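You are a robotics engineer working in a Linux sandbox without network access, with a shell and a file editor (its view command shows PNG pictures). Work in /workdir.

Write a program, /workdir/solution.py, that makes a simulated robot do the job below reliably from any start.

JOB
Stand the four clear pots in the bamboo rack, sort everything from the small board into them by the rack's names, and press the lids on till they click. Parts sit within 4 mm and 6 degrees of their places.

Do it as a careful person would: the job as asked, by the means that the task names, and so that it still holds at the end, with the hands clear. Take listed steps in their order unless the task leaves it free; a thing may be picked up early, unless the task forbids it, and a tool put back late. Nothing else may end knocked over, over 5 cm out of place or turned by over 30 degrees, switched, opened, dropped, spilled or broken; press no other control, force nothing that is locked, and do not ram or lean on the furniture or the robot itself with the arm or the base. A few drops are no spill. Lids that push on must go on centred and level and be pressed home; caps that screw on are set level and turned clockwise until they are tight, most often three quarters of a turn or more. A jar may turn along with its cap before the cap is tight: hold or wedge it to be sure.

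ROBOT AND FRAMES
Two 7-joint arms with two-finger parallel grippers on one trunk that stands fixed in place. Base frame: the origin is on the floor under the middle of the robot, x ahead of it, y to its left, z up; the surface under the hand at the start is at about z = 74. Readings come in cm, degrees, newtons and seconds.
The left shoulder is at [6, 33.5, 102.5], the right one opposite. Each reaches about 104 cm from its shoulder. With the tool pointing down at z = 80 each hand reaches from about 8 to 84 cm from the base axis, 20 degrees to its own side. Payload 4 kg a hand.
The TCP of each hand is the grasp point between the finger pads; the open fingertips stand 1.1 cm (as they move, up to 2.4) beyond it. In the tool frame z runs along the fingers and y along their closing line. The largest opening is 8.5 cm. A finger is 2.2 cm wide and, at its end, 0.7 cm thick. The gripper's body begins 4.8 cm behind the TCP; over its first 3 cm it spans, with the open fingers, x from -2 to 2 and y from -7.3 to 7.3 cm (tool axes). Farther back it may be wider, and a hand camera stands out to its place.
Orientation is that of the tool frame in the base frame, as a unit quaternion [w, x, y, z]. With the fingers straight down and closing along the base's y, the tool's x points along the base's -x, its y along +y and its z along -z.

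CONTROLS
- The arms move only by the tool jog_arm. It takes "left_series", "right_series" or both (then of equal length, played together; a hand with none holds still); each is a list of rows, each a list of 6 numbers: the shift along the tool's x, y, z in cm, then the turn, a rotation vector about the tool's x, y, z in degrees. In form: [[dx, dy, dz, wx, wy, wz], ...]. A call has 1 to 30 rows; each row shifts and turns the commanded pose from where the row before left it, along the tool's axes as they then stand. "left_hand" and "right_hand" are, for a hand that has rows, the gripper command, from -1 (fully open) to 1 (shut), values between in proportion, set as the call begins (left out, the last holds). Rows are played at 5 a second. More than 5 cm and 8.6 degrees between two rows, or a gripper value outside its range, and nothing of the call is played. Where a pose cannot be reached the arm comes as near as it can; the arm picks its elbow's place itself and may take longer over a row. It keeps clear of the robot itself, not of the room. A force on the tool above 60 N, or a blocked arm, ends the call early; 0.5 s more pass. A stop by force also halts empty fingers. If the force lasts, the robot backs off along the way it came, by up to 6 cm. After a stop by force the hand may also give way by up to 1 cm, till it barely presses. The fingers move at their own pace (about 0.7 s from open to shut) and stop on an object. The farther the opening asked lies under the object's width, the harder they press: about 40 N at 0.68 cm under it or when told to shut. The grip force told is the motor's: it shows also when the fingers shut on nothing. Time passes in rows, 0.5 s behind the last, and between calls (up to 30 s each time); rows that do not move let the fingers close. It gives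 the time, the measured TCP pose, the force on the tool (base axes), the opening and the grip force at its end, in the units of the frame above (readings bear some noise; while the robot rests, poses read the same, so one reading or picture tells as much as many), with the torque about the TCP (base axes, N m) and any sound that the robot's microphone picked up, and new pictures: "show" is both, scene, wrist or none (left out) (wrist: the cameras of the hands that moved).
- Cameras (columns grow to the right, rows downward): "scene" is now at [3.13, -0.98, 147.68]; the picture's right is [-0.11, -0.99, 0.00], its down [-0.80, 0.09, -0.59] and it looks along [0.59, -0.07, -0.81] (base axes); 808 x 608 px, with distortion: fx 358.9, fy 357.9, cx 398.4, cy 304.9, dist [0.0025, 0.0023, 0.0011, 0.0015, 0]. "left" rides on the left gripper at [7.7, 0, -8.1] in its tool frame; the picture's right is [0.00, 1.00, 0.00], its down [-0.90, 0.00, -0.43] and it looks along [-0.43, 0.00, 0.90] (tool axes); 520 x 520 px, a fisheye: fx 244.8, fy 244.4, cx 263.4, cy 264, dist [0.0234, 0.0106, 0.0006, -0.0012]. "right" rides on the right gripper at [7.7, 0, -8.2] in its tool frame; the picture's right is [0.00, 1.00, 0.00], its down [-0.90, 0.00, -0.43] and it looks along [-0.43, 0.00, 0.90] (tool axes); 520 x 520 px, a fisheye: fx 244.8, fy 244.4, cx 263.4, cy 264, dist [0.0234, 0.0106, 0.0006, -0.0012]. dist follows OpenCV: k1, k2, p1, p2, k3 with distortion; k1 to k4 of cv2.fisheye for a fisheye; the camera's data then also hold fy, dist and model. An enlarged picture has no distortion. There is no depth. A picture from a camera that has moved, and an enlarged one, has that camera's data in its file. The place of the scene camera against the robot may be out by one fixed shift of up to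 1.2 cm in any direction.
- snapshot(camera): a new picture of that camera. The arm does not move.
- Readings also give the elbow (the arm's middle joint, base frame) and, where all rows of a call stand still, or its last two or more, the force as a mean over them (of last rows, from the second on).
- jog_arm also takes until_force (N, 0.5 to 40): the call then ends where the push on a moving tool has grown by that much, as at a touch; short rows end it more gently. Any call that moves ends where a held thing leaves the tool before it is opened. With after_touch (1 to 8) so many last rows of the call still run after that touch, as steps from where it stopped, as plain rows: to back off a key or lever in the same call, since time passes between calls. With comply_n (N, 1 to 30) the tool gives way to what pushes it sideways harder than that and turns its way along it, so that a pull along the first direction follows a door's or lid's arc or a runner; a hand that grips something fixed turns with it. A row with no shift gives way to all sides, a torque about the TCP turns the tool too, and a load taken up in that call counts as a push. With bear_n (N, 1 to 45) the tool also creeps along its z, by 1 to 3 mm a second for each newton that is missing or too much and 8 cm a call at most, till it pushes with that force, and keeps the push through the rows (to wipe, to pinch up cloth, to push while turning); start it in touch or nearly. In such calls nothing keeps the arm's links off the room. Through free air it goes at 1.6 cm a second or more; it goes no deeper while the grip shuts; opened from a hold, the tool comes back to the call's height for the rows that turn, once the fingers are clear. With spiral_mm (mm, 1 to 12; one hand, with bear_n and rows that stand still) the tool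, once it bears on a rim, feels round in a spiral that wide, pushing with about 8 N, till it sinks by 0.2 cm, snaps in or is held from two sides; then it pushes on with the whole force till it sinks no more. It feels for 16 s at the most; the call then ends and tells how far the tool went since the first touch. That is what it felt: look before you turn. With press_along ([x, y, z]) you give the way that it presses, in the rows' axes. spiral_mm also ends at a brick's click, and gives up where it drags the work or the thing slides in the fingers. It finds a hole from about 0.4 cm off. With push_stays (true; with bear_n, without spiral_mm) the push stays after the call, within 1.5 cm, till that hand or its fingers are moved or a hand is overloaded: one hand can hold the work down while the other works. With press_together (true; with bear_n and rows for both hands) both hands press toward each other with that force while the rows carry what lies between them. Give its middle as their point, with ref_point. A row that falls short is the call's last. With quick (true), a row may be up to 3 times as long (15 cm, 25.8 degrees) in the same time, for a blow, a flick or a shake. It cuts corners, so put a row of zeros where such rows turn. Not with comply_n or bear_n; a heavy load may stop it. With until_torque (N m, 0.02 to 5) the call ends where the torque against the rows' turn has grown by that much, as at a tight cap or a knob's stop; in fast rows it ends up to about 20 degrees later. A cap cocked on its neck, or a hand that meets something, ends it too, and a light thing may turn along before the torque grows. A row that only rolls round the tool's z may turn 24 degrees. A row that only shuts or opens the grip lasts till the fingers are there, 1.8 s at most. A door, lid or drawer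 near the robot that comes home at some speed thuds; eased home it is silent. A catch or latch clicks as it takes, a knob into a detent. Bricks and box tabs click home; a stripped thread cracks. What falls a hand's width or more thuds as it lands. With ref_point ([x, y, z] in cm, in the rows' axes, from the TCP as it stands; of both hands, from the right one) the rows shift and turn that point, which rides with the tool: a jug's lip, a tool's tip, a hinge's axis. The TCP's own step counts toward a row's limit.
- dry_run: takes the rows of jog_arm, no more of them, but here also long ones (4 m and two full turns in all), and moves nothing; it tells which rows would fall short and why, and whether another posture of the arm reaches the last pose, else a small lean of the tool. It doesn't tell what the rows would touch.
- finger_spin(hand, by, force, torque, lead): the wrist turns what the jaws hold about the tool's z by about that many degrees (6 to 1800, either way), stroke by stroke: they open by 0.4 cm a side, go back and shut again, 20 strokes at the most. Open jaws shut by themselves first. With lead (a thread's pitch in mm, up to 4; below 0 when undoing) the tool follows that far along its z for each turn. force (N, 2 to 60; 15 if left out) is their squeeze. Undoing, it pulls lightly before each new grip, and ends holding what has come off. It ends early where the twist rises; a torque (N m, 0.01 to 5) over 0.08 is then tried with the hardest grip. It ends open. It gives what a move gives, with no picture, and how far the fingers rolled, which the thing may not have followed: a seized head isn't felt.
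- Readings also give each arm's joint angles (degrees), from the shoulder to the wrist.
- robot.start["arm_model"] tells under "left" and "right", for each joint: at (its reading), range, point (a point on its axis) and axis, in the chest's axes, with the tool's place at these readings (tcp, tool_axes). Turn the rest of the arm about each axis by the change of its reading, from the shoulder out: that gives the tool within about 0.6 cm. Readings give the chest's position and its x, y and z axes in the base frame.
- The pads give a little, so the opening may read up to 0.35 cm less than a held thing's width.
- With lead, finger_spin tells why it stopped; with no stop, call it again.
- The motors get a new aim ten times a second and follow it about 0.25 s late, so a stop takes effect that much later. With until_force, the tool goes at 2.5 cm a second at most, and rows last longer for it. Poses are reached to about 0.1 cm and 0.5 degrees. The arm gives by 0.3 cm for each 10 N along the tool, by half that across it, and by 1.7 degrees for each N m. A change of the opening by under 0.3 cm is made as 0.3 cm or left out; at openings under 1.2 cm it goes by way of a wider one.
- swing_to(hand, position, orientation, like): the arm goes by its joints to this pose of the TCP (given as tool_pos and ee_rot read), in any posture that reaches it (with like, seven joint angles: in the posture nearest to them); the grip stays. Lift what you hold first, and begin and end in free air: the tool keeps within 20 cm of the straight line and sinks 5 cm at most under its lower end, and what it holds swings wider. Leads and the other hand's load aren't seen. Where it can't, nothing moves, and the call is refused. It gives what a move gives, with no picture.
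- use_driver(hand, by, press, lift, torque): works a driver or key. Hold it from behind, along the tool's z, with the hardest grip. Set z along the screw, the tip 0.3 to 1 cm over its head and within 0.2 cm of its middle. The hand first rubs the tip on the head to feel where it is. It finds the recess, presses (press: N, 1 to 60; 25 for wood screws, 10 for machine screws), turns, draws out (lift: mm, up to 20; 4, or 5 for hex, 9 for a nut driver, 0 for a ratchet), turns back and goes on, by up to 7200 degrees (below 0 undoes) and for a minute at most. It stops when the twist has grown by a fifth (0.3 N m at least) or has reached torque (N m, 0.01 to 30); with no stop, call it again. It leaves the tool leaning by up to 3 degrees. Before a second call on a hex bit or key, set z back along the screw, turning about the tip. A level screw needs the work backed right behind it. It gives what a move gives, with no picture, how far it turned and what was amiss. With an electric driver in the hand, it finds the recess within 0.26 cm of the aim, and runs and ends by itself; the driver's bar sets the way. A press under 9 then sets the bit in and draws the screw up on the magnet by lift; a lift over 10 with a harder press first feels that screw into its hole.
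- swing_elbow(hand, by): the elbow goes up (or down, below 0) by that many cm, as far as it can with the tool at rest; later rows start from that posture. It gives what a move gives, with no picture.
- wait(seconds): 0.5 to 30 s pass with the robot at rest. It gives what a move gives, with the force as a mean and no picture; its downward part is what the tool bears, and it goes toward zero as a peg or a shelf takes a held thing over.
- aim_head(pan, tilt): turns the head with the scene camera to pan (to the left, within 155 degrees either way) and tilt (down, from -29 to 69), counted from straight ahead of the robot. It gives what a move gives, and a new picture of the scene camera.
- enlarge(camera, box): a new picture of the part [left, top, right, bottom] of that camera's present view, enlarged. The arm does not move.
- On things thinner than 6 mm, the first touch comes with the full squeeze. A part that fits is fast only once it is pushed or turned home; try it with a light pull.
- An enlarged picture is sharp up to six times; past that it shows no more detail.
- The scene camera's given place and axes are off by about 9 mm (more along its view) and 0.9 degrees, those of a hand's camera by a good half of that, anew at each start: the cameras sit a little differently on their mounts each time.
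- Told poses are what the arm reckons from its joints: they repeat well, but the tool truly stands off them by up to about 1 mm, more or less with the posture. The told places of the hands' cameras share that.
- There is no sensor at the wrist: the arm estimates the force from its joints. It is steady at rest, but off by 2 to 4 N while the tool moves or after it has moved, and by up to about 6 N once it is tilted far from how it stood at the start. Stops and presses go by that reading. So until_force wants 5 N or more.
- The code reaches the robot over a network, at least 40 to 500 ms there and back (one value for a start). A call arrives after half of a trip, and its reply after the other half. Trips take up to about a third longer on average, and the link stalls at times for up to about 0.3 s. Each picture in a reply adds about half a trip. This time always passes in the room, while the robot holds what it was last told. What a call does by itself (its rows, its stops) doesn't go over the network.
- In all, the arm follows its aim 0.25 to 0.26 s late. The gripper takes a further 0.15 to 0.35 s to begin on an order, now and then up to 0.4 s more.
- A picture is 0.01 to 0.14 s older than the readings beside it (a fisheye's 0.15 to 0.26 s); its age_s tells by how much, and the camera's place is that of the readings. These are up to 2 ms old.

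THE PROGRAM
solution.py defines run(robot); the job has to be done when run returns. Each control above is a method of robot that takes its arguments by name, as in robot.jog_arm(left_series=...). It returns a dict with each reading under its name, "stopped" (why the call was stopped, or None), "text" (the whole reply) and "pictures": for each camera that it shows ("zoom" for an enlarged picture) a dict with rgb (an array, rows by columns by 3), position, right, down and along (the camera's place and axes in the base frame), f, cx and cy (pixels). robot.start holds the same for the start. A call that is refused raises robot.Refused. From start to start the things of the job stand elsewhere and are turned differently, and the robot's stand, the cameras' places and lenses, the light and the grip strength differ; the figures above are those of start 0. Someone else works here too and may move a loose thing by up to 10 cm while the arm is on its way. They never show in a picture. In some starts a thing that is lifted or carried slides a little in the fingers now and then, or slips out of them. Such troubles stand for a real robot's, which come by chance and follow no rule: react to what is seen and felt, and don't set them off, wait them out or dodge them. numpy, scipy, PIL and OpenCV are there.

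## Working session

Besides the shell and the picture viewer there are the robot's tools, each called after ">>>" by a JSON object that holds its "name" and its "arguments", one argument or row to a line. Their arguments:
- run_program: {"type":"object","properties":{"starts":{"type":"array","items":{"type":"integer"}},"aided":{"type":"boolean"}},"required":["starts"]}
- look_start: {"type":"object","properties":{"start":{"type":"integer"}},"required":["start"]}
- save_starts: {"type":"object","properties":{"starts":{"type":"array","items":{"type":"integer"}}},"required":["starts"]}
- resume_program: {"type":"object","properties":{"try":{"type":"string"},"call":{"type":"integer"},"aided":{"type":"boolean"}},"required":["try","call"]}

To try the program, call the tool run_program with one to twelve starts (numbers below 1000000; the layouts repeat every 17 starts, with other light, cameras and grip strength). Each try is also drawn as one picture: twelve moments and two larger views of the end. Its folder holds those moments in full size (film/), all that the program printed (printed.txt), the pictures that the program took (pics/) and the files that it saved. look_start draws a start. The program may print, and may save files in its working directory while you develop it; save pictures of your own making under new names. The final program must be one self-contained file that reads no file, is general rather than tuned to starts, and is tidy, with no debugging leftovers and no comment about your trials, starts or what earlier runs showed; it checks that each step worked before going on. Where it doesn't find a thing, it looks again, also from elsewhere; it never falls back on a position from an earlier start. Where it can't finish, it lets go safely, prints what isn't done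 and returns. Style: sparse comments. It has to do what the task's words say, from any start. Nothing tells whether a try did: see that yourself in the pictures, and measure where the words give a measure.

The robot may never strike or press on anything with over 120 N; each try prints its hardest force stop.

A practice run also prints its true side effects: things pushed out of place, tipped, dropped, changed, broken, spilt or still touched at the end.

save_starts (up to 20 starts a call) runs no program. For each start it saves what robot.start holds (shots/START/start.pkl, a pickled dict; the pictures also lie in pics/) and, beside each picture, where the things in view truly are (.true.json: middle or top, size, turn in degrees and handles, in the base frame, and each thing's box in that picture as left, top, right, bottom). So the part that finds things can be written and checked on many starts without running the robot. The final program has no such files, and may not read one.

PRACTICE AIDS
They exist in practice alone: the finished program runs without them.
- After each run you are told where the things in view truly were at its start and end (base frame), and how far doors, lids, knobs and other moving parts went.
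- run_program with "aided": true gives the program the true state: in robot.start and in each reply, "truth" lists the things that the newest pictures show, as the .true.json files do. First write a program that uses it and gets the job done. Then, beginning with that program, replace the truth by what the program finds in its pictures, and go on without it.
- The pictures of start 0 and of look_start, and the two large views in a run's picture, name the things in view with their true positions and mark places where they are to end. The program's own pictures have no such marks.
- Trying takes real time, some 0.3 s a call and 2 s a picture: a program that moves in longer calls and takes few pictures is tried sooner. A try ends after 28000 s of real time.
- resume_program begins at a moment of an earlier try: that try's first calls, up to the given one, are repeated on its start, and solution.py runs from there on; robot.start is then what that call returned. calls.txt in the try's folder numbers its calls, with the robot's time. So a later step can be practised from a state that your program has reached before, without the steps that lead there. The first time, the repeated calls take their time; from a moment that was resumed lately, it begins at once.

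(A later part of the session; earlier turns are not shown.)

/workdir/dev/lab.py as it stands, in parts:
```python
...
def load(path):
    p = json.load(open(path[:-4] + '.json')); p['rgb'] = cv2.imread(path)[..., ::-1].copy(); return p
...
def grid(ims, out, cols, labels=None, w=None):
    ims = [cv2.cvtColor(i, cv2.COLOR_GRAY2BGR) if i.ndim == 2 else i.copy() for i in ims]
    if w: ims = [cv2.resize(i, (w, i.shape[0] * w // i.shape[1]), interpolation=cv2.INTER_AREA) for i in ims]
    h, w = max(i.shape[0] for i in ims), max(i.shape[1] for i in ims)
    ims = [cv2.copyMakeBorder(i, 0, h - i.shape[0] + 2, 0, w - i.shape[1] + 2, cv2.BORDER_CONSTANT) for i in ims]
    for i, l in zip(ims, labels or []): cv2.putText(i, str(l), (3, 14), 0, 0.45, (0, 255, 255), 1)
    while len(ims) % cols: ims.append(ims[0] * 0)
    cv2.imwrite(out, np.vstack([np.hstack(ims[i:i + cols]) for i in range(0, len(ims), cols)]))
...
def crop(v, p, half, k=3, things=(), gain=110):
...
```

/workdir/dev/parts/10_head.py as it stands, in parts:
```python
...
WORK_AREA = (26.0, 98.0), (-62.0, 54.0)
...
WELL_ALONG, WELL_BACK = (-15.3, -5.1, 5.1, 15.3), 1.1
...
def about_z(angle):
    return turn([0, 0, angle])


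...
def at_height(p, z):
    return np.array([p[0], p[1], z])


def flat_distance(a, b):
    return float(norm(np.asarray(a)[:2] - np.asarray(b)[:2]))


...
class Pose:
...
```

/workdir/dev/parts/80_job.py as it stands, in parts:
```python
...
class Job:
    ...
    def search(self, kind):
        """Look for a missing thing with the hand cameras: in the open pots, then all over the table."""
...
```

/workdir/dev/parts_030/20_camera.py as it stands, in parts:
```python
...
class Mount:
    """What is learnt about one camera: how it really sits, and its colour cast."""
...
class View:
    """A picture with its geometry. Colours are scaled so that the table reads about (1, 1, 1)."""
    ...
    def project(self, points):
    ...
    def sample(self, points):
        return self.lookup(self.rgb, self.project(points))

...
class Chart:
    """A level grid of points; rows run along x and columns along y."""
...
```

```bash
cd /workdir; md5sum solution.py dev/final_033.py; cat dev/t42.py; ls runs | tail -30; cat dev/lab.py
```

```text
3074e6ba12c410e971fb3602f906bbb4  solution.py
3074e6ba12c410e971fb3602f906bbb4  dev/final_033.py
from lab import *
# rack x, y, yaw; four pots; four lids, as told at the end of each try
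E={63:((74.8,-4.7,-91),[(76.3,10.6),(76.2,.4),(76.0,-9.8),(75.9,-20.0)]),
64:((57.8,-9.9,-91),[(59.2,5.4),(59.1,-4.6),(59.0,-15.0),(58.8,-25.1)]),
65:((62.5,-11.3,-88),[(63.3,4.0),(63.6,-6.2),(64.0,-16.3),(64.1,-26.4)]),
66:((57.7,-10.9,-91),[(59.2,4.4),(59.0,-5.8),(58.8,-15.9),(58.7,-26.1)]),
67:((63.4,-17.1,-90),[(64.8,-1.9),(64.7,-11.9),(64.7,-22.2),(64.7,-32.4)]),
68:((61.0,-12.8,-80),[(59.7,2.5),(61.4,-7.6),(63.1,-17.7),(64.7,-27.8)]),
69:((65.6,-5.7,-90),[(66.9,9.4),(66.9,-.5),(66.9,-10.8),(66.8,-21.0)]),
70:((58.3,-19.0,-90),[(59.5,-3.7),(59.6,-13.9),(59.5,-24.0),(59.6,-34.2)]),
71:((67.0,-5.8,-92),[(68.7,9.4),(68.5,-.6),(68.1,-10.8),(67.8,-21.0)]),
72:((55.3,-15.8,-102),[(59.7,-1.0),(57.4,-10.9),(55.4,-20.9),(53.4,-30.9)]),
73:((58.1,-4.5,-92),[(59.9,10.7),(59.6,.7),(59.1,-9.5),(58.5,-19.7)]),
74:((65.9,-12.7,-95),[(68.5,2.3),(67.6,-7.7),(66.7,-17.9),(65.8,-28.1)])}
ims=[];L=[]
for s,((x,y,yaw),pots) in E.items():
    rack=Pose(np.array([x,y,76.]),about_z(yaw)); seats=[rack@[a,WELL_BACK,0] for a in WELL_ALONG]
    print(s,[round(flat_distance(p,q),2) for p,q in zip(pots,seats)])
    d=f'/workdir/runs/030_start{s}'
    f=sorted(glob.glob(d+'/pics/*_zoom.png'),key=lambda f:int(os.path.basename(f).split('_')[0]))
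    best=[]
    for g in glob.glob(d+'/pics/*_left.png')+glob.glob(d+'/pics/*_right.png'):
        j=json.load(open(g[:-4]+'.json')); best.append((int(os.path.basename(g).split('_')[0]),g,j))
    best.sort(key=lambda b:b[0])
    lastzoom=[int(os.path.basename(g).split('_')[0]) for g in f]
    # hand pictures taken near the onion pot before the survey that opens the lid stage
    cut=lastzoom[-6] if len(lastzoom)>=6 else 1e9
    cand=[b for b in best if b[0]<cut and flat_distance(b[2]['position'],seats[0])<19 and b[2]['position'][2]<100]
    for n,g,j in cand[::-1]:
        v=View(load(g),Mount(gain=np.ones(3,np.float32)/110),74.); q=v.project(np.array([at_height(seats[0],77.5)]))[0]
        if 90<q[0]<430 and 70<q[1]<300: break
    ims.append(crop(v,at_height(seats[0],77.5),85,2,gain=150)); L.append(f'{s} pic {n}')
grid(ims,'m0.png',4,L)
030_start63
030_start64
030_start65
030_start66
030_start67
030_start68
030_start69
030_start70
030_start71
030_start72
030_start73
030_start74
031_start63
031_start71
032_start63
032_start68
032_start71
032_start72
033_start75
033_start76
033_start77
033_start78
033_start79
033_start80
033_start81
033_start82
033_start83
033_start84
033_start85
033_start86
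import glob, json, pickle, os, sys
import numpy as np, cv2
np.set_printoptions(precision=2, suppress=True, linewidth=170)
def source(upto='99'):
    return ''.join(open(f).read() for f in sorted(glob.glob('/workdir/dev/parts/*.py')) if os.path.basename(f)[:2] <= upto)
for f in sorted(glob.glob('/workdir/dev/parts/*.py')):
    exec(compile(open(f).read(), f, 'exec'))
def load(path):
    p = json.load(open(path[:-4] + '.json')); p['rgb'] = cv2.imread(path)[..., ::-1].copy(); return p
SURVEYS = sorted(glob.glob('/workdir/runs/01[012]_start*'), key=lambda d: int(d.split('start')[1]) % 17)
def name(d): return d.split('start')[1]
def log(d): return pickle.load(open(d + '/log.pkl', 'rb'))
def truth(d): return log(d)[2][2]['truth']
def scene(d, mount=None):
    return View(stitch([load(f) for f in sorted(glob.glob(d + '/pics/*_zoom.png'))[:3]]), mount or Mount(), 74.0)
def show(rgb, k=110):
    return np.clip(rgb * k, 0, 255).astype(np.uint8)[..., ::-1].copy()
def up(img): return np.ascontiguousarray(img[::-1, ::-1])
def grid(ims, out, cols, labels=None, w=None):
    ims = [cv2.cvtColor(i, cv2.COLOR_GRAY2BGR) if i.ndim == 2 else i.copy() for i in ims]
    if w: ims = [cv2.resize(i, (w, i.shape[0] * w // i.shape[1]), interpolation=cv2.INTER_AREA) for i in ims]
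    h, w = max(i.shape[0] for i in ims), max(i.shape[1] for i in ims)
    ims = [cv2.copyMakeBorder(i, 0, h - i.shape[0] + 2, 0, w - i.shape[1] + 2, cv2.BORDER_CONSTANT) for i in ims]
    for i, l in zip(ims, labels or []): cv2.putText(i, str(l), (3, 14), 0, 0.45, (0, 255, 255), 1)
    while len(ims) % cols: ims.append(ims[0] * 0)
    cv2.imwrite(out, np.vstack([np.hstack(ims[i:i + cols]) for i in range(0, len(ims), cols)]))
def hand_views(d, mounts, only=None):
    out = []; last = None
    for i, (n, k, r) in enumerate(log(d)):
        if 'left_tool_pos' in r: last = r
        if n == 'snapshot' and k['camera'] in HANDS:
            h = k['camera']; f = min(glob.glob(f'{d}/pics/*_{h}.png'), key=lambda f: np.linalg.norm(np.array(json.load(open(f[:-4] + '.json'))['position']) - r['pictures'][h]['position']))
            v = View(load(f), mounts[h], 74.0, Pose(np.array(last[h + '_tool_pos']), from_quaternion(last[h + '_ee_rot'])))
            v.hide_gripper(last[h + '_width']); v.file = f; out.append(v)
    return out
def true_things(tr):
    out = []
    for t in tr:
        c = np.array(t['centre'])
        if 'pizza' in t['name'] or not any(k in t['name'] for k in ('pot', 'rack', *WANTED)): continue
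        if t['name'] == 'prep pot': out.append(Thing('pot', Pose(at_height(c, t['foot_top_z'][0] + RIM_HEIGHT))))
        elif 'rack' in t['name']: out.append(Thing('rack', Pose(at_height(c, 76), about_z(t['yaw']))))
        elif 'lid' in t['name']: out.append(Thing('lid', Pose(at_height(c, t['foot_top_z'][0] + PLUG_DEPTH))))
        else: out.append(Thing([k for k in WANTED if k in t['name']][0], Pose(c, about_z(t['yaw'] + 45))))
    return out
def draw(view, things, im=None, colour=(0, 0, 255), k=1):
    im = show(view.rgb) if im is None else im
    for t in things:
        if t.kind in ('jalapeno', 'thyme', 'scallion'):
            pts = [rectangle(HALF_SIZE[t.kind][:2], 0.4)[0]]
        else: pts = [o[0] for o in outlines(t, t.pose.inverse() @ view.pose.p)]
        for q in view.project(t.pose @ np.vstack(pts)):
            cv2.circle(im, tuple(int(round(v)) for v in (q + .5) * k - .5), 0 if k == 1 else 1, colour, -1)
    return im
def calibrated(d):
    ms, th = pickle.load(open('/workdir/dev/cal.pkl', 'rb'))[d]
    return {n: Mount(e, g) for n, (e, g) in ms.items()}, [Thing(k, Pose(p, R)) for k, p, R in th]
class Run:
    def __init__(s, d):
        s.d = d = d if d.startswith('/') else glob.glob('/workdir/runs/' + d)[0]
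        s.name = os.path.basename(d).replace('_start', 's')
        s.log = pickle.load(open(d + '/log.pkl', 'rb')); s.snaps = [(n, f, pickle.loads(b)) for n, f, b in pickle.load(open(d + '/snaps.pkl', 'rb'))]
        files = {c: sorted(glob.glob(f'{d}/pics/*_{c}.png'), key=lambda f: int(os.path.basename(f).split('_')[0]))[c != 'zoom':] for c in ('left', 'right', 'scene', 'zoom')}
        s.files = {}
        for i, (n, k, r) in enumerate(s.log):
            for c in (r or {}).get('pictures', {}): s.files[i + 1] = (c, files[c].pop(0))
    def last_pic(s, n): return max(i for i in s.files if i <= n)
    def readings(s, n): return next(r for _, _, r in s.log[:n][::-1] if r and 'left_tool_pos' in r)
    def truth(s, n): return s.log[s.last_pic(n) - 1][2].get('truth', [])
    def picture(s, n): return load(s.files[s.last_pic(n)][1])
    def view(s, n, mounts, table=74.0):
        i = s.last_pic(n); c = s.files[i][0]
        if c == 'zoom': return View(stitch([load(s.files[j][1]) for j in (i - 2, i - 1, i)]), mounts['scene'], table)
        r = s.readings(i); v = View(load(s.files[i][1]), mounts[c], table, Pose(np.array(r[c + '_tool_pos']), from_quaternion(r[c + '_ee_rot'])))
        v.hide_gripper(r[c + '_width']); v.hand = c; v.width = r[c + '_width']; return v
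    def state(s, snap):
        n, f, b = snap; w = World(); w.table, w.area = b['table'], b['area']
        for k, p, R in b['things']:
            t = Thing(k, Pose(p, R))
            if k in ('rack', 'board'): setattr(w, k, t)
            elif k == 'sheet': w.sheets.append(t)
            else: w.things.append(t)
        e = Eyes(None, w); e.mounts = {c: Mount(er.copy(), g) for c, (er, g) in b['mounts'].items()}
        return w, e, b['args']
    def each(s, name):
        for snap in s.snaps:
            if snap[1] == name:
                w, e, args = s.state(snap); yield snap[0], w, e, args
def runs(*pats): return [Run(d) for p in pats for d in sorted(glob.glob('/workdir/runs/' + p)) if os.path.exists(d + '/snaps.pkl')]
def crop(v, p, half, k=3, things=(), gain=110):
    c = np.clip(v.project(np.array([p]))[0].round().astype(int), 0, v.rgb.shape[1::-1]); o = c - half
    im = cv2.warpAffine(v.rgb, np.array([[k, 0, (.5 - o[0]) * k - .5], [0, k, (.5 - o[1]) * k - .5]], float), (2 * half * k,) * 2, flags=cv2.INTER_CUBIC)
    im = show(im, gain)
    for ts, col in things:
        for t in ts:
            pts = [rectangle(HALF_SIZE[t.kind][:2], 0.4)[0]] if t.kind in ('jalapeno', 'thyme', 'scallion') else [x[0] for x in outlines(t, t.pose.inverse() @ v.pose.p)]
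            for q in v.project(t.pose @ np.vstack(pts)): cv2.circle(im, tuple(int(round(x)) for x in (q - o + .5) * k - .5), 1, col, -1)
    return im
def scatter(pts, u, v, size=420):
    """pts: list of (x, y, colour, cross)"""
    im = np.full((size, size, 3), 255, np.uint8); P = np.array([p[:2] for p in pts], float); lo, hi = np.nanmin(P, 0), np.nanmax(P, 0); lo, hi = lo - .06 * (hi - lo), hi + .06 * (hi - lo)
    f = lambda x, y: (int((x - lo[0]) / (hi[0] - lo[0]) * size), int(size - (y - lo[1]) / (hi[1] - lo[1]) * size))
    for ax in 0, 1:
        st = min((s for s in (.01, .02, .05, .1, .2, .5, 1, 2, 5, 10) if (hi - lo)[ax] / s < 9), default=10)
        for t in np.arange(np.ceil(lo[ax] / st) * st, hi[ax], st):
            a, b = (f(t, lo[1]), f(t, hi[1])) if ax == 0 else (f(lo[0], t), f(hi[0], t)); cv2.line(im, a, b, (220, 220, 220)); cv2.putText(im, f'{t:.2g}' if abs(t) > 1e-9 else '0', (a[0] + 1, a[1] - 3), 0, .35, (0, 0, 0))
    for x, y, c, cross in pts:
        if np.isfinite(x + y): cv2.drawMarker(im, f(x, y), c, cv2.MARKER_TILTED_CROSS, 6) if cross else cv2.circle(im, f(x, y), 2, c, -1)
    cv2.putText(im, f'x {u}  y {v}', (120, 14), 0, .5, (0, 0, 0)); return im
```

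```bash
cd /workdir; ls runs/033_start76; cat runs/033_start76/printed.txt; ls runs/033_start76/pics | wc -l
```

```text
calls.txt
film
film.png
pics
printed.txt
solution.py
Setback: the pot is not where it was seen.
Setback: the pot is not where it was seen.
Setback: the pot is not where it was seen.
Setback: the pot is not where it was seen.
Setback: the scallion is not where it was seen.
Setback: the scallion does not show in its pot.
Setback: the scallion has to be tried afresh.
Setback: the rack is not where it was seen.
Setback: the rack is not where it was seen.
Setback: the rack is not where it was seen.
Setback: the lid has to be tried afresh.
The pots stand in the rack, filled and closed.
260
```

```bash
cd /workdir/dev; cat > t45.py <<'EOF'
from lab import *
import sys
R={75:(57.0,-10.8,-92),76:(56.8,-9.2,-89),77:(58.2,-11.9,-90),78:(66.7,-7.7,-98),79:(57.6,-12.7,-92),80:(73.7,-5.1,-90),81:(57.7,-10.0,-91),82:(62.2,-11.3,-88),83:(57.6,-10.9,-91),84:(63.1,-16.9,-90),85:(61.0,-12.8,-81),86:(65.7,-5.7,-90)}
ims=[];L=[]
for s,(x,y,yaw) in R.items():
    rack=Pose(np.array([x,y,76.]),about_z(yaw)); seats=[rack@[a,WELL_BACK,0] for a in WELL_ALONG]
    d=f'/workdir/runs/033_start{s}'
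    f=sorted(glob.glob(d+'/pics/*_zoom.png'),key=lambda f:int(os.path.basename(f).split('_')[0]))
    best=[]
    for g in glob.glob(d+'/pics/*_left.png')+glob.glob(d+'/pics/*_right.png'):
        j=json.load(open(g[:-4]+'.json')); best.append((int(os.path.basename(g).split('_')[0]),g,j))
    best.sort(key=lambda b:b[0])
    lastzoom=[int(os.path.basename(g).split('_')[0]) for g in f]
    cut=lastzoom[-6] if len(lastzoom)>=6 else 1e9
    cand=[b for b in best if b[0]<cut and flat_distance(b[2]['position'],seats[0])<19 and b[2]['position'][2]<100]
    for n,g,j in cand[::-1]:
        v=View(load(g),Mount(gain=np.ones(3,np.float32)/110),74.); q=v.project(np.array([at_height(seats[0],77.5)]))[0]
        if 90<q[0]<430 and 70<q[1]<300: break
    ims.append(crop(v,at_height(seats[0],77.5),85,2,gain=150)); L.append(f'{s} pic {n}')
grid(ims,'m0.png',4,L)
EOF
python t45.py
```

```text
(no output)
```

View /workdir/dev/m0.png

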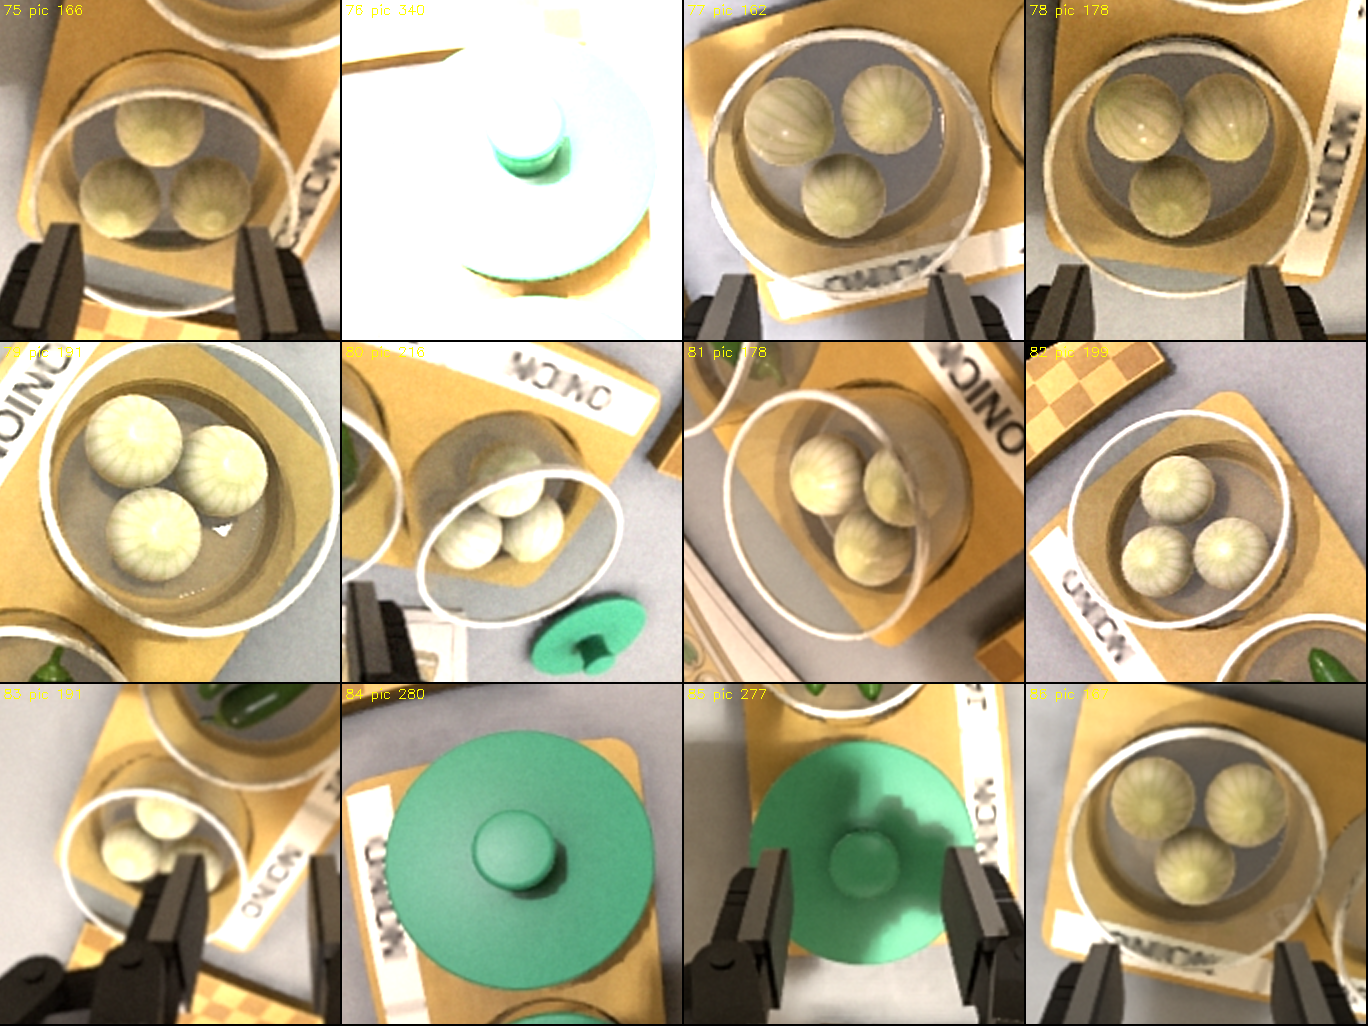

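View /workdir/runs/033_start76/film.png

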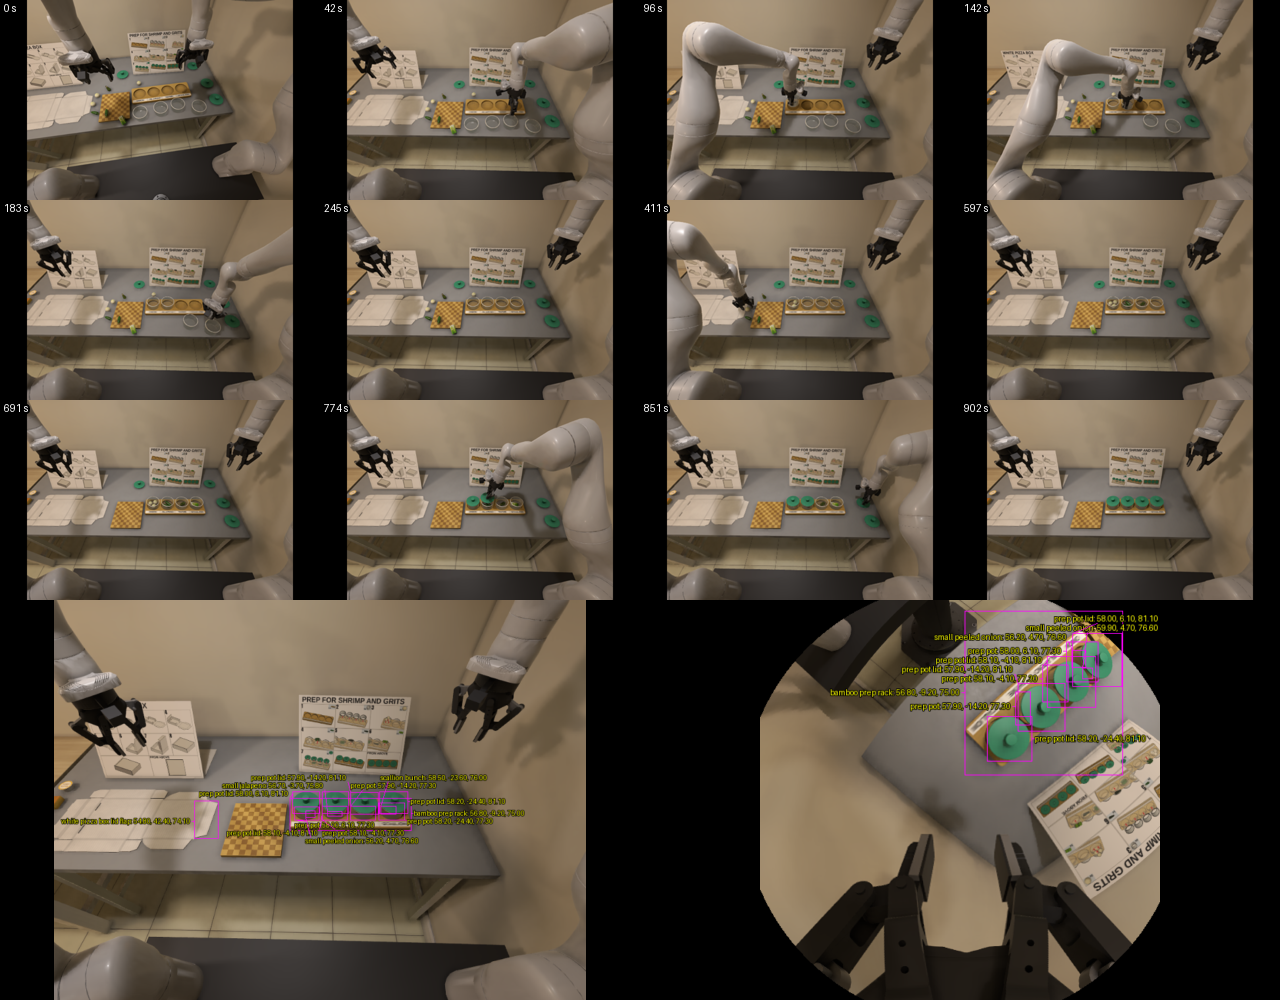

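```bash
cd /workdir/dev; cat > t46.py <<'EOF'
from lab import *
d='/workdir/runs/033_start76'
fs=sorted(glob.glob(d+'/pics/*_right.png'),key=lambda f:int(os.path.basename(f).split('_')[0]))
print(len(fs),[os.path.basename(f).split('_')[0] for f in fs])
ims=[cv2.imread(f) for f in fs[:20]]
grid(ims,'m0.png',5,[os.path.basename(f) for f in fs[:20]],w=280)
R={76:(56.8,-9.2,-89),84:(63.1,-16.9,-90),85:(61.0,-12.8,-81)}
ims=[];L=[]
for s,(x,y,yaw) in R.items():
    rack=Pose(np.array([x,y,76.]),about_z(yaw)); seats=[rack@[a,WELL_BACK,0] for a in WELL_ALONG]
    d=f'/workdir/runs/033_start{s}'
    best=[]
    for g in glob.glob(d+'/pics/*_left.png')+glob.glob(d+'/pics/*_right.png'):
        j=json.load(open(g[:-4]+'.json')); best.append((int(os.path.basename(g).split('_')[0]),g,j))
    best.sort(key=lambda b:b[0])
    cand=[b for b in best if flat_distance(b[2]['position'],seats[0])<19 and b[2]['position'][2]<100]
    out=[]
    for n,g,j in cand:
        v=View(load(g),Mount(gain=np.ones(3,np.float32)/110),74.); q=v.project(np.array([at_height(seats[0],77.5)]))[0]
        if 90<q[0]<430 and 70<q[1]<300:
            im=crop(v,at_height(seats[0],77.5),85,1,gain=110); c=im[60:110,60:110].reshape(-1,3).mean(0)
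            if c[1]>1.25*c[2]: break
            out.append((im,f'{s} {n}'))
    out=out[-16::2] if len(out)>16 else out[-8:]
    ims+=[o[0] for o in out]; L+=[o[1] for o in out]
grid(ims,'m1.png',8,L)
EOF
python t46.py; cat parts/20_camera.py
```

```text
33 ['000', '023', '026', '028', '031', '039', '069', '096', '107', '117', '124', '130', '141', '148', '154', '259', '269', '276', '281', '283', '318', '326', '333', '340', '358', '364', '371', '373', '380', '387', '389', '395', '403']


# ---------------------------------------------------------------- pictures

@dataclass
class Mount:
    """What is learnt about one camera: how it really sits, and its colour cast."""
    error: np.ndarray = field(default_factory=lambda: np.zeros(6))
    gain: np.ndarray = None


class View:
    """A picture with its geometry. Colours are scaled so that the table reads about (1, 1, 1)."""

    def __init__(self, picture, mount, table, tool=None):
        self.mount, self.tool = mount, tool
        self.told = Pose(np.array(picture["position"], float),
                         np.array([picture[name] for name in ("right", "down", "along")], float).T)
        self.focal = np.array([picture["f"], picture.get("fy", picture["f"])], float)
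        self.centre = np.array([picture["cx"], picture["cy"]], float)
        self.fisheye = picture.get("model") == "fisheye"
        self.dist = picture.get("dist")
        self.rgb = np.asarray(picture["rgb"], np.float32)
        self.valid = np.float32(picture.get("covered", np.ones(self.rgb.shape[:2])))
        if self.fisheye:
            pixels = np.indices(self.valid.shape)[::-1].transpose(1, 2, 0)
            self.valid[norm((pixels - self.centre) / self.focal, axis=2) > FISHEYE_EDGE] = 0
        if mount.gain is None:
            mount.gain = 1 / commonest_colour(self.sample(Chart(WORK_AREA, table, 1.0).points))
        burnt = picture.get("burnt", self.rgb[..., 0] > 248)
        self.rgb = self.rgb * mount.gain
        red, green, blue = np.moveaxis(self.rgb, -1, 0)
        red[burnt] = np.maximum(red, 1.4 * green - 0.4 * np.minimum(blue, green))[burnt]

    @property
    def pose(self):
        return self.told @ Pose(self.mount.error[:3], turn(self.mount.error[3:]))

    def bend(self, angle):
        return angle * (1 + sum(k * angle ** (2 * i + 2) for i, k in enumerate(self.dist)))

    def project(self, points):
        local = self.pose.inverse() @ points
        flat, depth = local[..., :2], local[..., 2:]
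        if self.fisheye:
            off_axis = np.maximum(norm(flat, axis=-1, keepdims=True), 1e-9)
            angle = np.minimum(np.arctan2(off_axis, depth), 1.6)
            return self.centre + self.focal * flat / off_axis * self.bend(angle)
        return self.centre + self.focal * flat / np.maximum(depth, 1e-3)

    def lookup(self, image, pixels):
        grid = pixels.astype(np.float32).reshape(-1, pixels.shape[-2], 2)
        values = cv2.remap(image, grid[..., 0], grid[..., 1], cv2.INTER_LINEAR)
        return values.reshape(pixels.shape[:-1] + image.shape[2:])

    def sample(self, points):
        return self.lookup(self.rgb, self.project(points))

    def shows(self, points):
        return self.lookup(self.valid, self.project(points)) > 0.99

    def onto(self, points, z):
        """Where the lines of sight through the points meet the level z."""
        eye = self.pose.p
        points = np.asarray(points, float)
        return eye + (points - eye) * (z - eye[2]) / (points[..., 2:] - eye[2])

    def blank(self, points):
        outline = cv2.convexHull(self.project(points).round().astype(np.int32))
        cv2.fillConvexPoly(self.valid, outline, 0.0)

    def hide_gripper(self, width):
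        """Ignore the part of a hand camera's picture that its own gripper fills."""
        inner, tip = width / 2, fingertip(width)
        finger = (-0.2, -0.3), (1.1, -0.3), (1.7, 0.7), (1.9, 4), (-0.2, 4)
        for side in (1, -1):
            self.blank(self.tool @ [(x, side * (inner + y), tip - z) for x in (-1.3, 1.3) for y, z in finger])
            self.blank(self.tool @ list(product([0], (side * inner, side * 9, side * 20), (-0.6, -8))))
        self.blank(self.tool @ list(product([0], (-8, 0, 8), (-3.6, -8))))


class Chart:
    """A level grid of points; rows run along x and columns along y."""

    def __init__(self, area, z, step):
        (x0, x1), (y0, y1) = area
        x, y = np.meshgrid(np.arange(x0, x1, step), np.arange(y0, y1, step), indexing="ij")
        self.points = np.dstack([x, y, np.full_like(x, z)])
        self.step, self.z = step, z

    def cells(self, length):
        return max(1, round(length / self.step))


def around(p, reach):
    return (p[0] - reach, p[0] + reach), (p[1] - reach, p[1] + reach)


def stitch(tiles):
    """One evenly exposed picture from enlarged ones that share their camera's place."""
    f = tiles[0]["f"]
    corners = np.array([(np.array(corner) - [t["cx"], t["cy"]]) * f / t["f"] for t in tiles
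                        for corner in ((0, 0), t["rgb"].shape[1::-1])])
    origin = corners.min(axis=0)
    width, height = np.ptp(corners, axis=0).astype(int)
    canvas, burnt = np.zeros((height, width, 3), np.float32), np.zeros((height, width), bool)
    for t in tiles:
        scale = f / t["f"]
        placing = np.c_[scale * np.eye(2), -origin - scale * np.array([t["cx"], t["cy"]])]
        layer = cv2.warpAffine(np.dstack([t["rgb"], np.ones(t["rgb"].shape[:2])]), placing, (width, height))
        rgb, covered = layer[..., :3], layer[..., 3] > 0.99
        shared = covered & (canvas.min(axis=2) > 30) & (rgb.min(axis=2) > 30)
        exposure = np.median(canvas[shared] / rgb[shared], axis=0) if shared.any() else 1.0
        canvas[covered], burnt[covered] = rgb[covered] * exposure, rgb[covered, 0] > 248
    return dict(tiles[0], rgb=canvas, burnt=burnt, covered=canvas.any(axis=2), cx=-origin[0], cy=-origin[1])


def commonest_colour(rgb):
    colours = rgb[rgb.min(axis=-1) > 20]
    traits = np.log(colours) @ np.array([[1, 0, 0], [-1, -1, 0.15], [0, 1, 0]])
    trials = traits[::max(1, len(traits) // 300)]
    near = norm(trials[:, None] - traits, axis=2) < 0.04
    return np.median(colours[near[near.sum(axis=1).argmax()]], axis=0).astype(np.float32)


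def blur(image, sigma):
    return cv2.GaussianBlur(image.astype(np.float32), (0, 0), sigma)


def disc(radius):
    return cv2.getStructuringElement(cv2.MORPH_ELLIPSE, (2 * radius + 1,) * 2)


def peaks(score, least, spacing):
    rows, columns = np.nonzero((score >= least) & (score == ndimage.maximum_filter(score, 2 * spacing + 1)))
    order = np.argsort(-score[rows, columns])
    return list(zip(rows[order], columns[order]))
```

View /workdir/dev/m0.png

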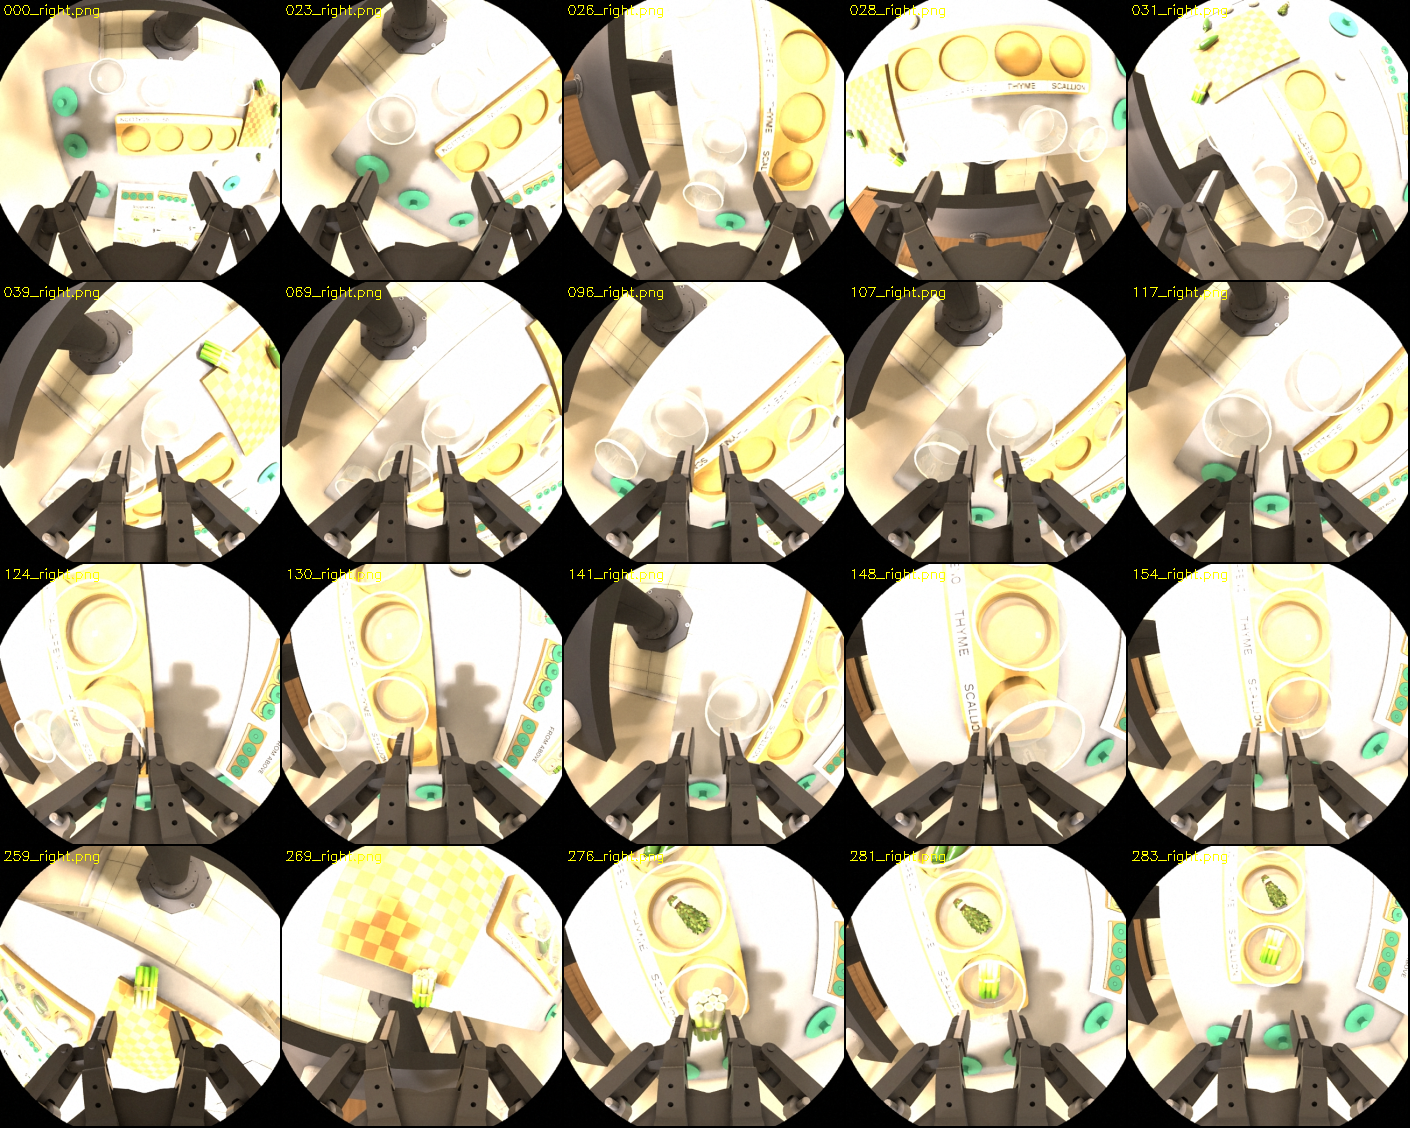

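View /workdir/dev/m1.png

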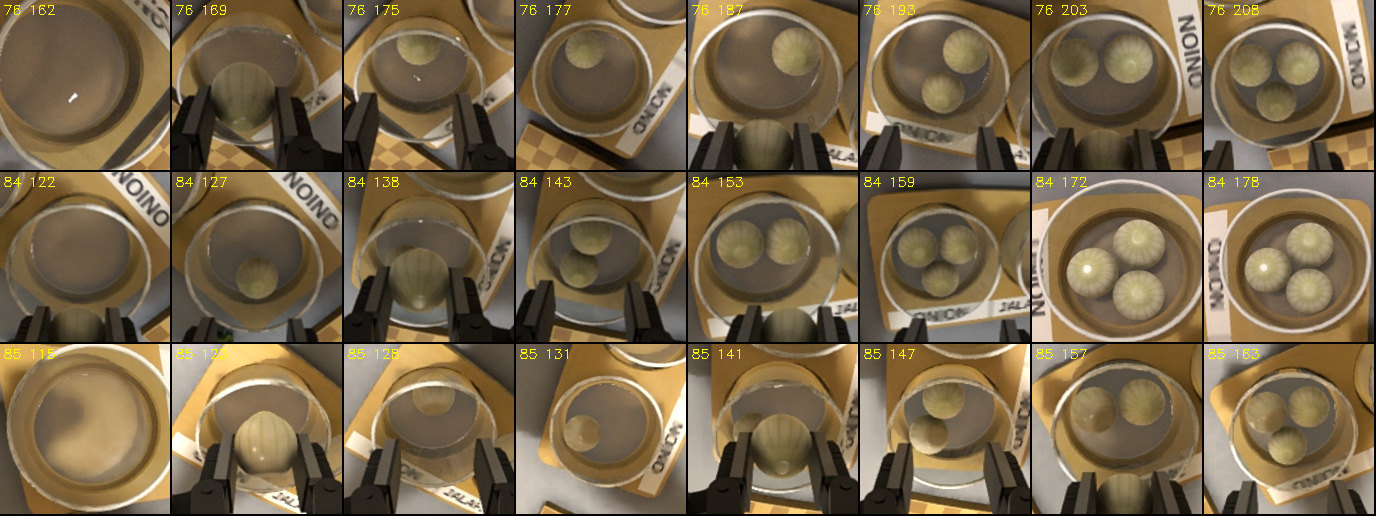

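```bash
cd /workdir/dev; ls ../shots | tr '\n' ' '; cat > t47.py <<'EOF'
from lab import *
import re
seen={}
for d in sorted(glob.glob('/workdir/runs/*_start*'))+sorted(glob.glob('/workdir/shots/*')):
    s=int(re.search(r'(\d+)$',d).group(1))
    if s in seen: continue
    row=[]
    for c in ('left','right','scene'):
        f=glob.glob(f'{d}/pics/*0_{c}.png')
        f=sorted(f)
        if not f: break
        p=load(f[0])
        if p['position'][2]<100: break
        m=Mount(); v=View(p,m,74.0)
        raw=v.sample(Chart(WORK_AREA,74.,1.0).points)/m.gain
        ok=raw.min(-1)>20
        row.append((1/m.gain,(raw[ok].max(-1)>250).mean(), p['rgb'].mean()))
    if len(row)==3: seen[s]=row
print(len(seen))
for k,c in enumerate(('left','right','scene')):
    o=sorted(seen,key=lambda s:-seen[s][k][0].max())
    print(c)
    for s in o[:7]+o[-3:]: print('  ',s,s%17,seen[s][k][0],round(seen[s][k][1],2),round(seen[s][k][2]))
    print('  median',np.median([seen[s][k][0] for s in o],axis=0))
EOF
python t47.py
```

```text
0 1 10 1000 11 12 13 14 15 16 17 18 19 2 20 21 22 23 24 25 26 27 28 29 3 30 31 32 33 4 5 54321 6 7 777777 8 9 79
left
   25 8 [198.94 183.07 175.24] 0.1 109
   73 5 [180.97 174.87 179.11] 0.06 112
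   85 0 [177.81 169.88 158.02] 0.05 108
   24 7 [174.3  170.6  167.54] 0.04 117
   14 14 [172.97 164.86 160.37] 0.06 114
   3 3 [172.56 168.93 160.48] 0.04 109
   27 10 [169.2  161.16 154.2 ] 0.03 105
   23 6 [98.84 92.91 87.54] 0.0 61
   29 12 [93.1  92.25 90.97] 0.0 64
   71 3 [88.33 84.64 79.81] 0.0 59
  median [139.41 133.88 127.34]
right
   76 8 [254.68 254.61 254.21] 0.69 167
   26 9 [238.08 239.81 242.42] 0.23 119
   27 10 [202.02 196.24 189.72] 0.1 114
   83 15 [195.69 193.68 184.87] 0.1 108
   25 8 [185.61 174.91 168.92] 0.02 99
   85 0 [182.1  180.94 178.32] 0.02 102
   14 14 [179.58 168.28 160.07] 0.05 95
   59 8 [118.09 115.23 107.75] 0.0 68
   72 4 [112.59 111.95 110.03] 0.0 65
   9 9 [110.61 106.28 101.81] 0.0 74
  median [148.96 143.15 135.09]
scene
   25 8 [189.99 171.87 162.8 ] 0.08 138
   30 13 [171.59 163.64 152.45] 0.05 146
   83 15 [170.17 158.21 146.65] 0.05 135
   53 2 [169.69 164.28 155.11] 0.07 141
   58 7 [169.48 165.45 155.23] 0.03 141
   67 16 [168.19 165.77 166.16] 0.05 132
   3 3 [166.42 153.95 143.12] 0.02 135
   81 13 [109.88 102.57  97.3 ] 0.0 93
   23 6 [99.96 95.97 94.01] 0.0 97
   86 1 [56.25 55.12 52.98] 0.0 47
  median [136.17 133.3  127.89]
```

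>>> {"name": "save_starts", "arguments": {
  "starts": [200,201,202,203,204,205,206,207,208,209,210,211,212,213,214,215,216,217,218,219]
}}

```text
shots/200: start.pkl, pics/000_scene.true.json, pics/000_right.true.json, pics/000_left.true.json
shots/201: start.pkl, pics/000_scene.true.json, pics/000_right.true.json, pics/000_left.true.json
shots/202: start.pkl, pics/000_scene.true.json, pics/000_right.true.json, pics/000_left.true.json
shots/203: start.pkl, pics/000_scene.true.json, pics/000_right.true.json, pics/000_left.true.json
shots/204: start.pkl, pics/000_scene.true.json, pics/000_right.true.json, pics/000_left.true.json
shots/205: start.pkl, pics/000_scene.true.json, pics/000_right.true.json, pics/000_left.true.json
shots/206: start.pkl, pics/000_scene.true.json, pics/000_right.true.json, pics/000_left.true.json
shots/207: start.pkl, pics/000_scene.true.json, pics/000_right.true.json, pics/000_left.true.json
shots/208: start.pkl, pics/000_scene.true.json, pics/000_right.true.json, pics/000_left.true.json
shots/209: start.pkl, pics/000_scene.true.json, pics/000_right.true.json, pics/000_left.true.json
shots/210: start.pkl, pics/000_scene.true.json, pics/000_right.true.json, pics/000_left.true.json
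shots/211: start.pkl, pics/000_scene.true.json, pics/000_right.true.json, pics/000_left.true.json
shots/212: start.pkl, pics/000_scene.true.json, pics/000_right.true.json, pics/000_left.true.json
shots/213: start.pkl, pics/000_scene.true.json, pics/000_right.true.json, pics/000_left.true.json
shots/214: start.pkl, pics/000_scene.true.json, pics/000_right.true.json, pics/000_left.true.json
shots/215: start.pkl, pics/000_scene.true.json, pics/000_right.true.json, pics/000_left.true.json
shots/216: start.pkl, pics/000_scene.true.json, pics/000_right.true.json, pics/000_left.true.json
shots/217: start.pkl, pics/000_scene.true.json, pics/000_right.true.json, pics/000_left.true.json
shots/218: start.pkl, pics/000_scene.true.json, pics/000_right.true.json, pics/000_left.true.json
shots/219: start.pkl, pics/000_scene.true.json, pics/000_right.true.json, pics/000_left.true.json
```

>>> {"name": "save_starts", "arguments": {
  "starts": [220,221,222,223,224,225,226,227,228,229,230,231,232,233,234,235,236,237,238,239]
}}

```text
shots/220: start.pkl, pics/000_scene.true.json, pics/000_right.true.json, pics/000_left.true.json
shots/221: start.pkl, pics/000_scene.true.json, pics/000_right.true.json, pics/000_left.true.json
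shots/222: start.pkl, pics/000_scene.true.json, pics/000_right.true.json, pics/000_left.true.json
shots/223: start.pkl, pics/000_scene.true.json, pics/000_right.true.json, pics/000_left.true.json
shots/224: start.pkl, pics/000_scene.true.json, pics/000_right.true.json, pics/000_left.true.json
shots/225: start.pkl, pics/000_scene.true.json, pics/000_right.true.json, pics/000_left.true.json
shots/226: start.pkl, pics/000_scene.true.json, pics/000_right.true.json, pics/000_left.true.json
shots/227: start.pkl, pics/000_scene.true.json, pics/000_right.true.json, pics/000_left.true.json
shots/228: start.pkl, pics/000_scene.true.json, pics/000_right.true.json, pics/000_left.true.json
shots/229: start.pkl, pics/000_scene.true.json, pics/000_right.true.json, pics/000_left.true.json
shots/230: start.pkl, pics/000_scene.true.json, pics/000_right.true.json, pics/000_left.true.json
shots/231: start.pkl, pics/000_scene.true.json, pics/000_right.true.json, pics/000_left.true.json
shots/232: start.pkl, pics/000_scene.true.json, pics/000_right.true.json, pics/000_left.true.json
shots/233: start.pkl, pics/000_scene.true.json, pics/000_right.true.json, pics/000_left.true.json
shots/234: start.pkl, pics/000_scene.true.json, pics/000_right.true.json, pics/000_left.true.json
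shots/235: start.pkl, pics/000_scene.true.json, pics/000_right.true.json, pics/000_left.true.json
shots/236: start.pkl, pics/000_scene.true.json, pics/000_right.true.json, pics/000_left.true.json
shots/237: start.pkl, pics/000_scene.true.json, pics/000_right.true.json, pics/000_left.true.json
shots/238: start.pkl, pics/000_scene.true.json, pics/000_right.true.json, pics/000_left.true.json
shots/239: start.pkl, pics/000_scene.true.json, pics/000_right.true.json, pics/000_left.true.json
```

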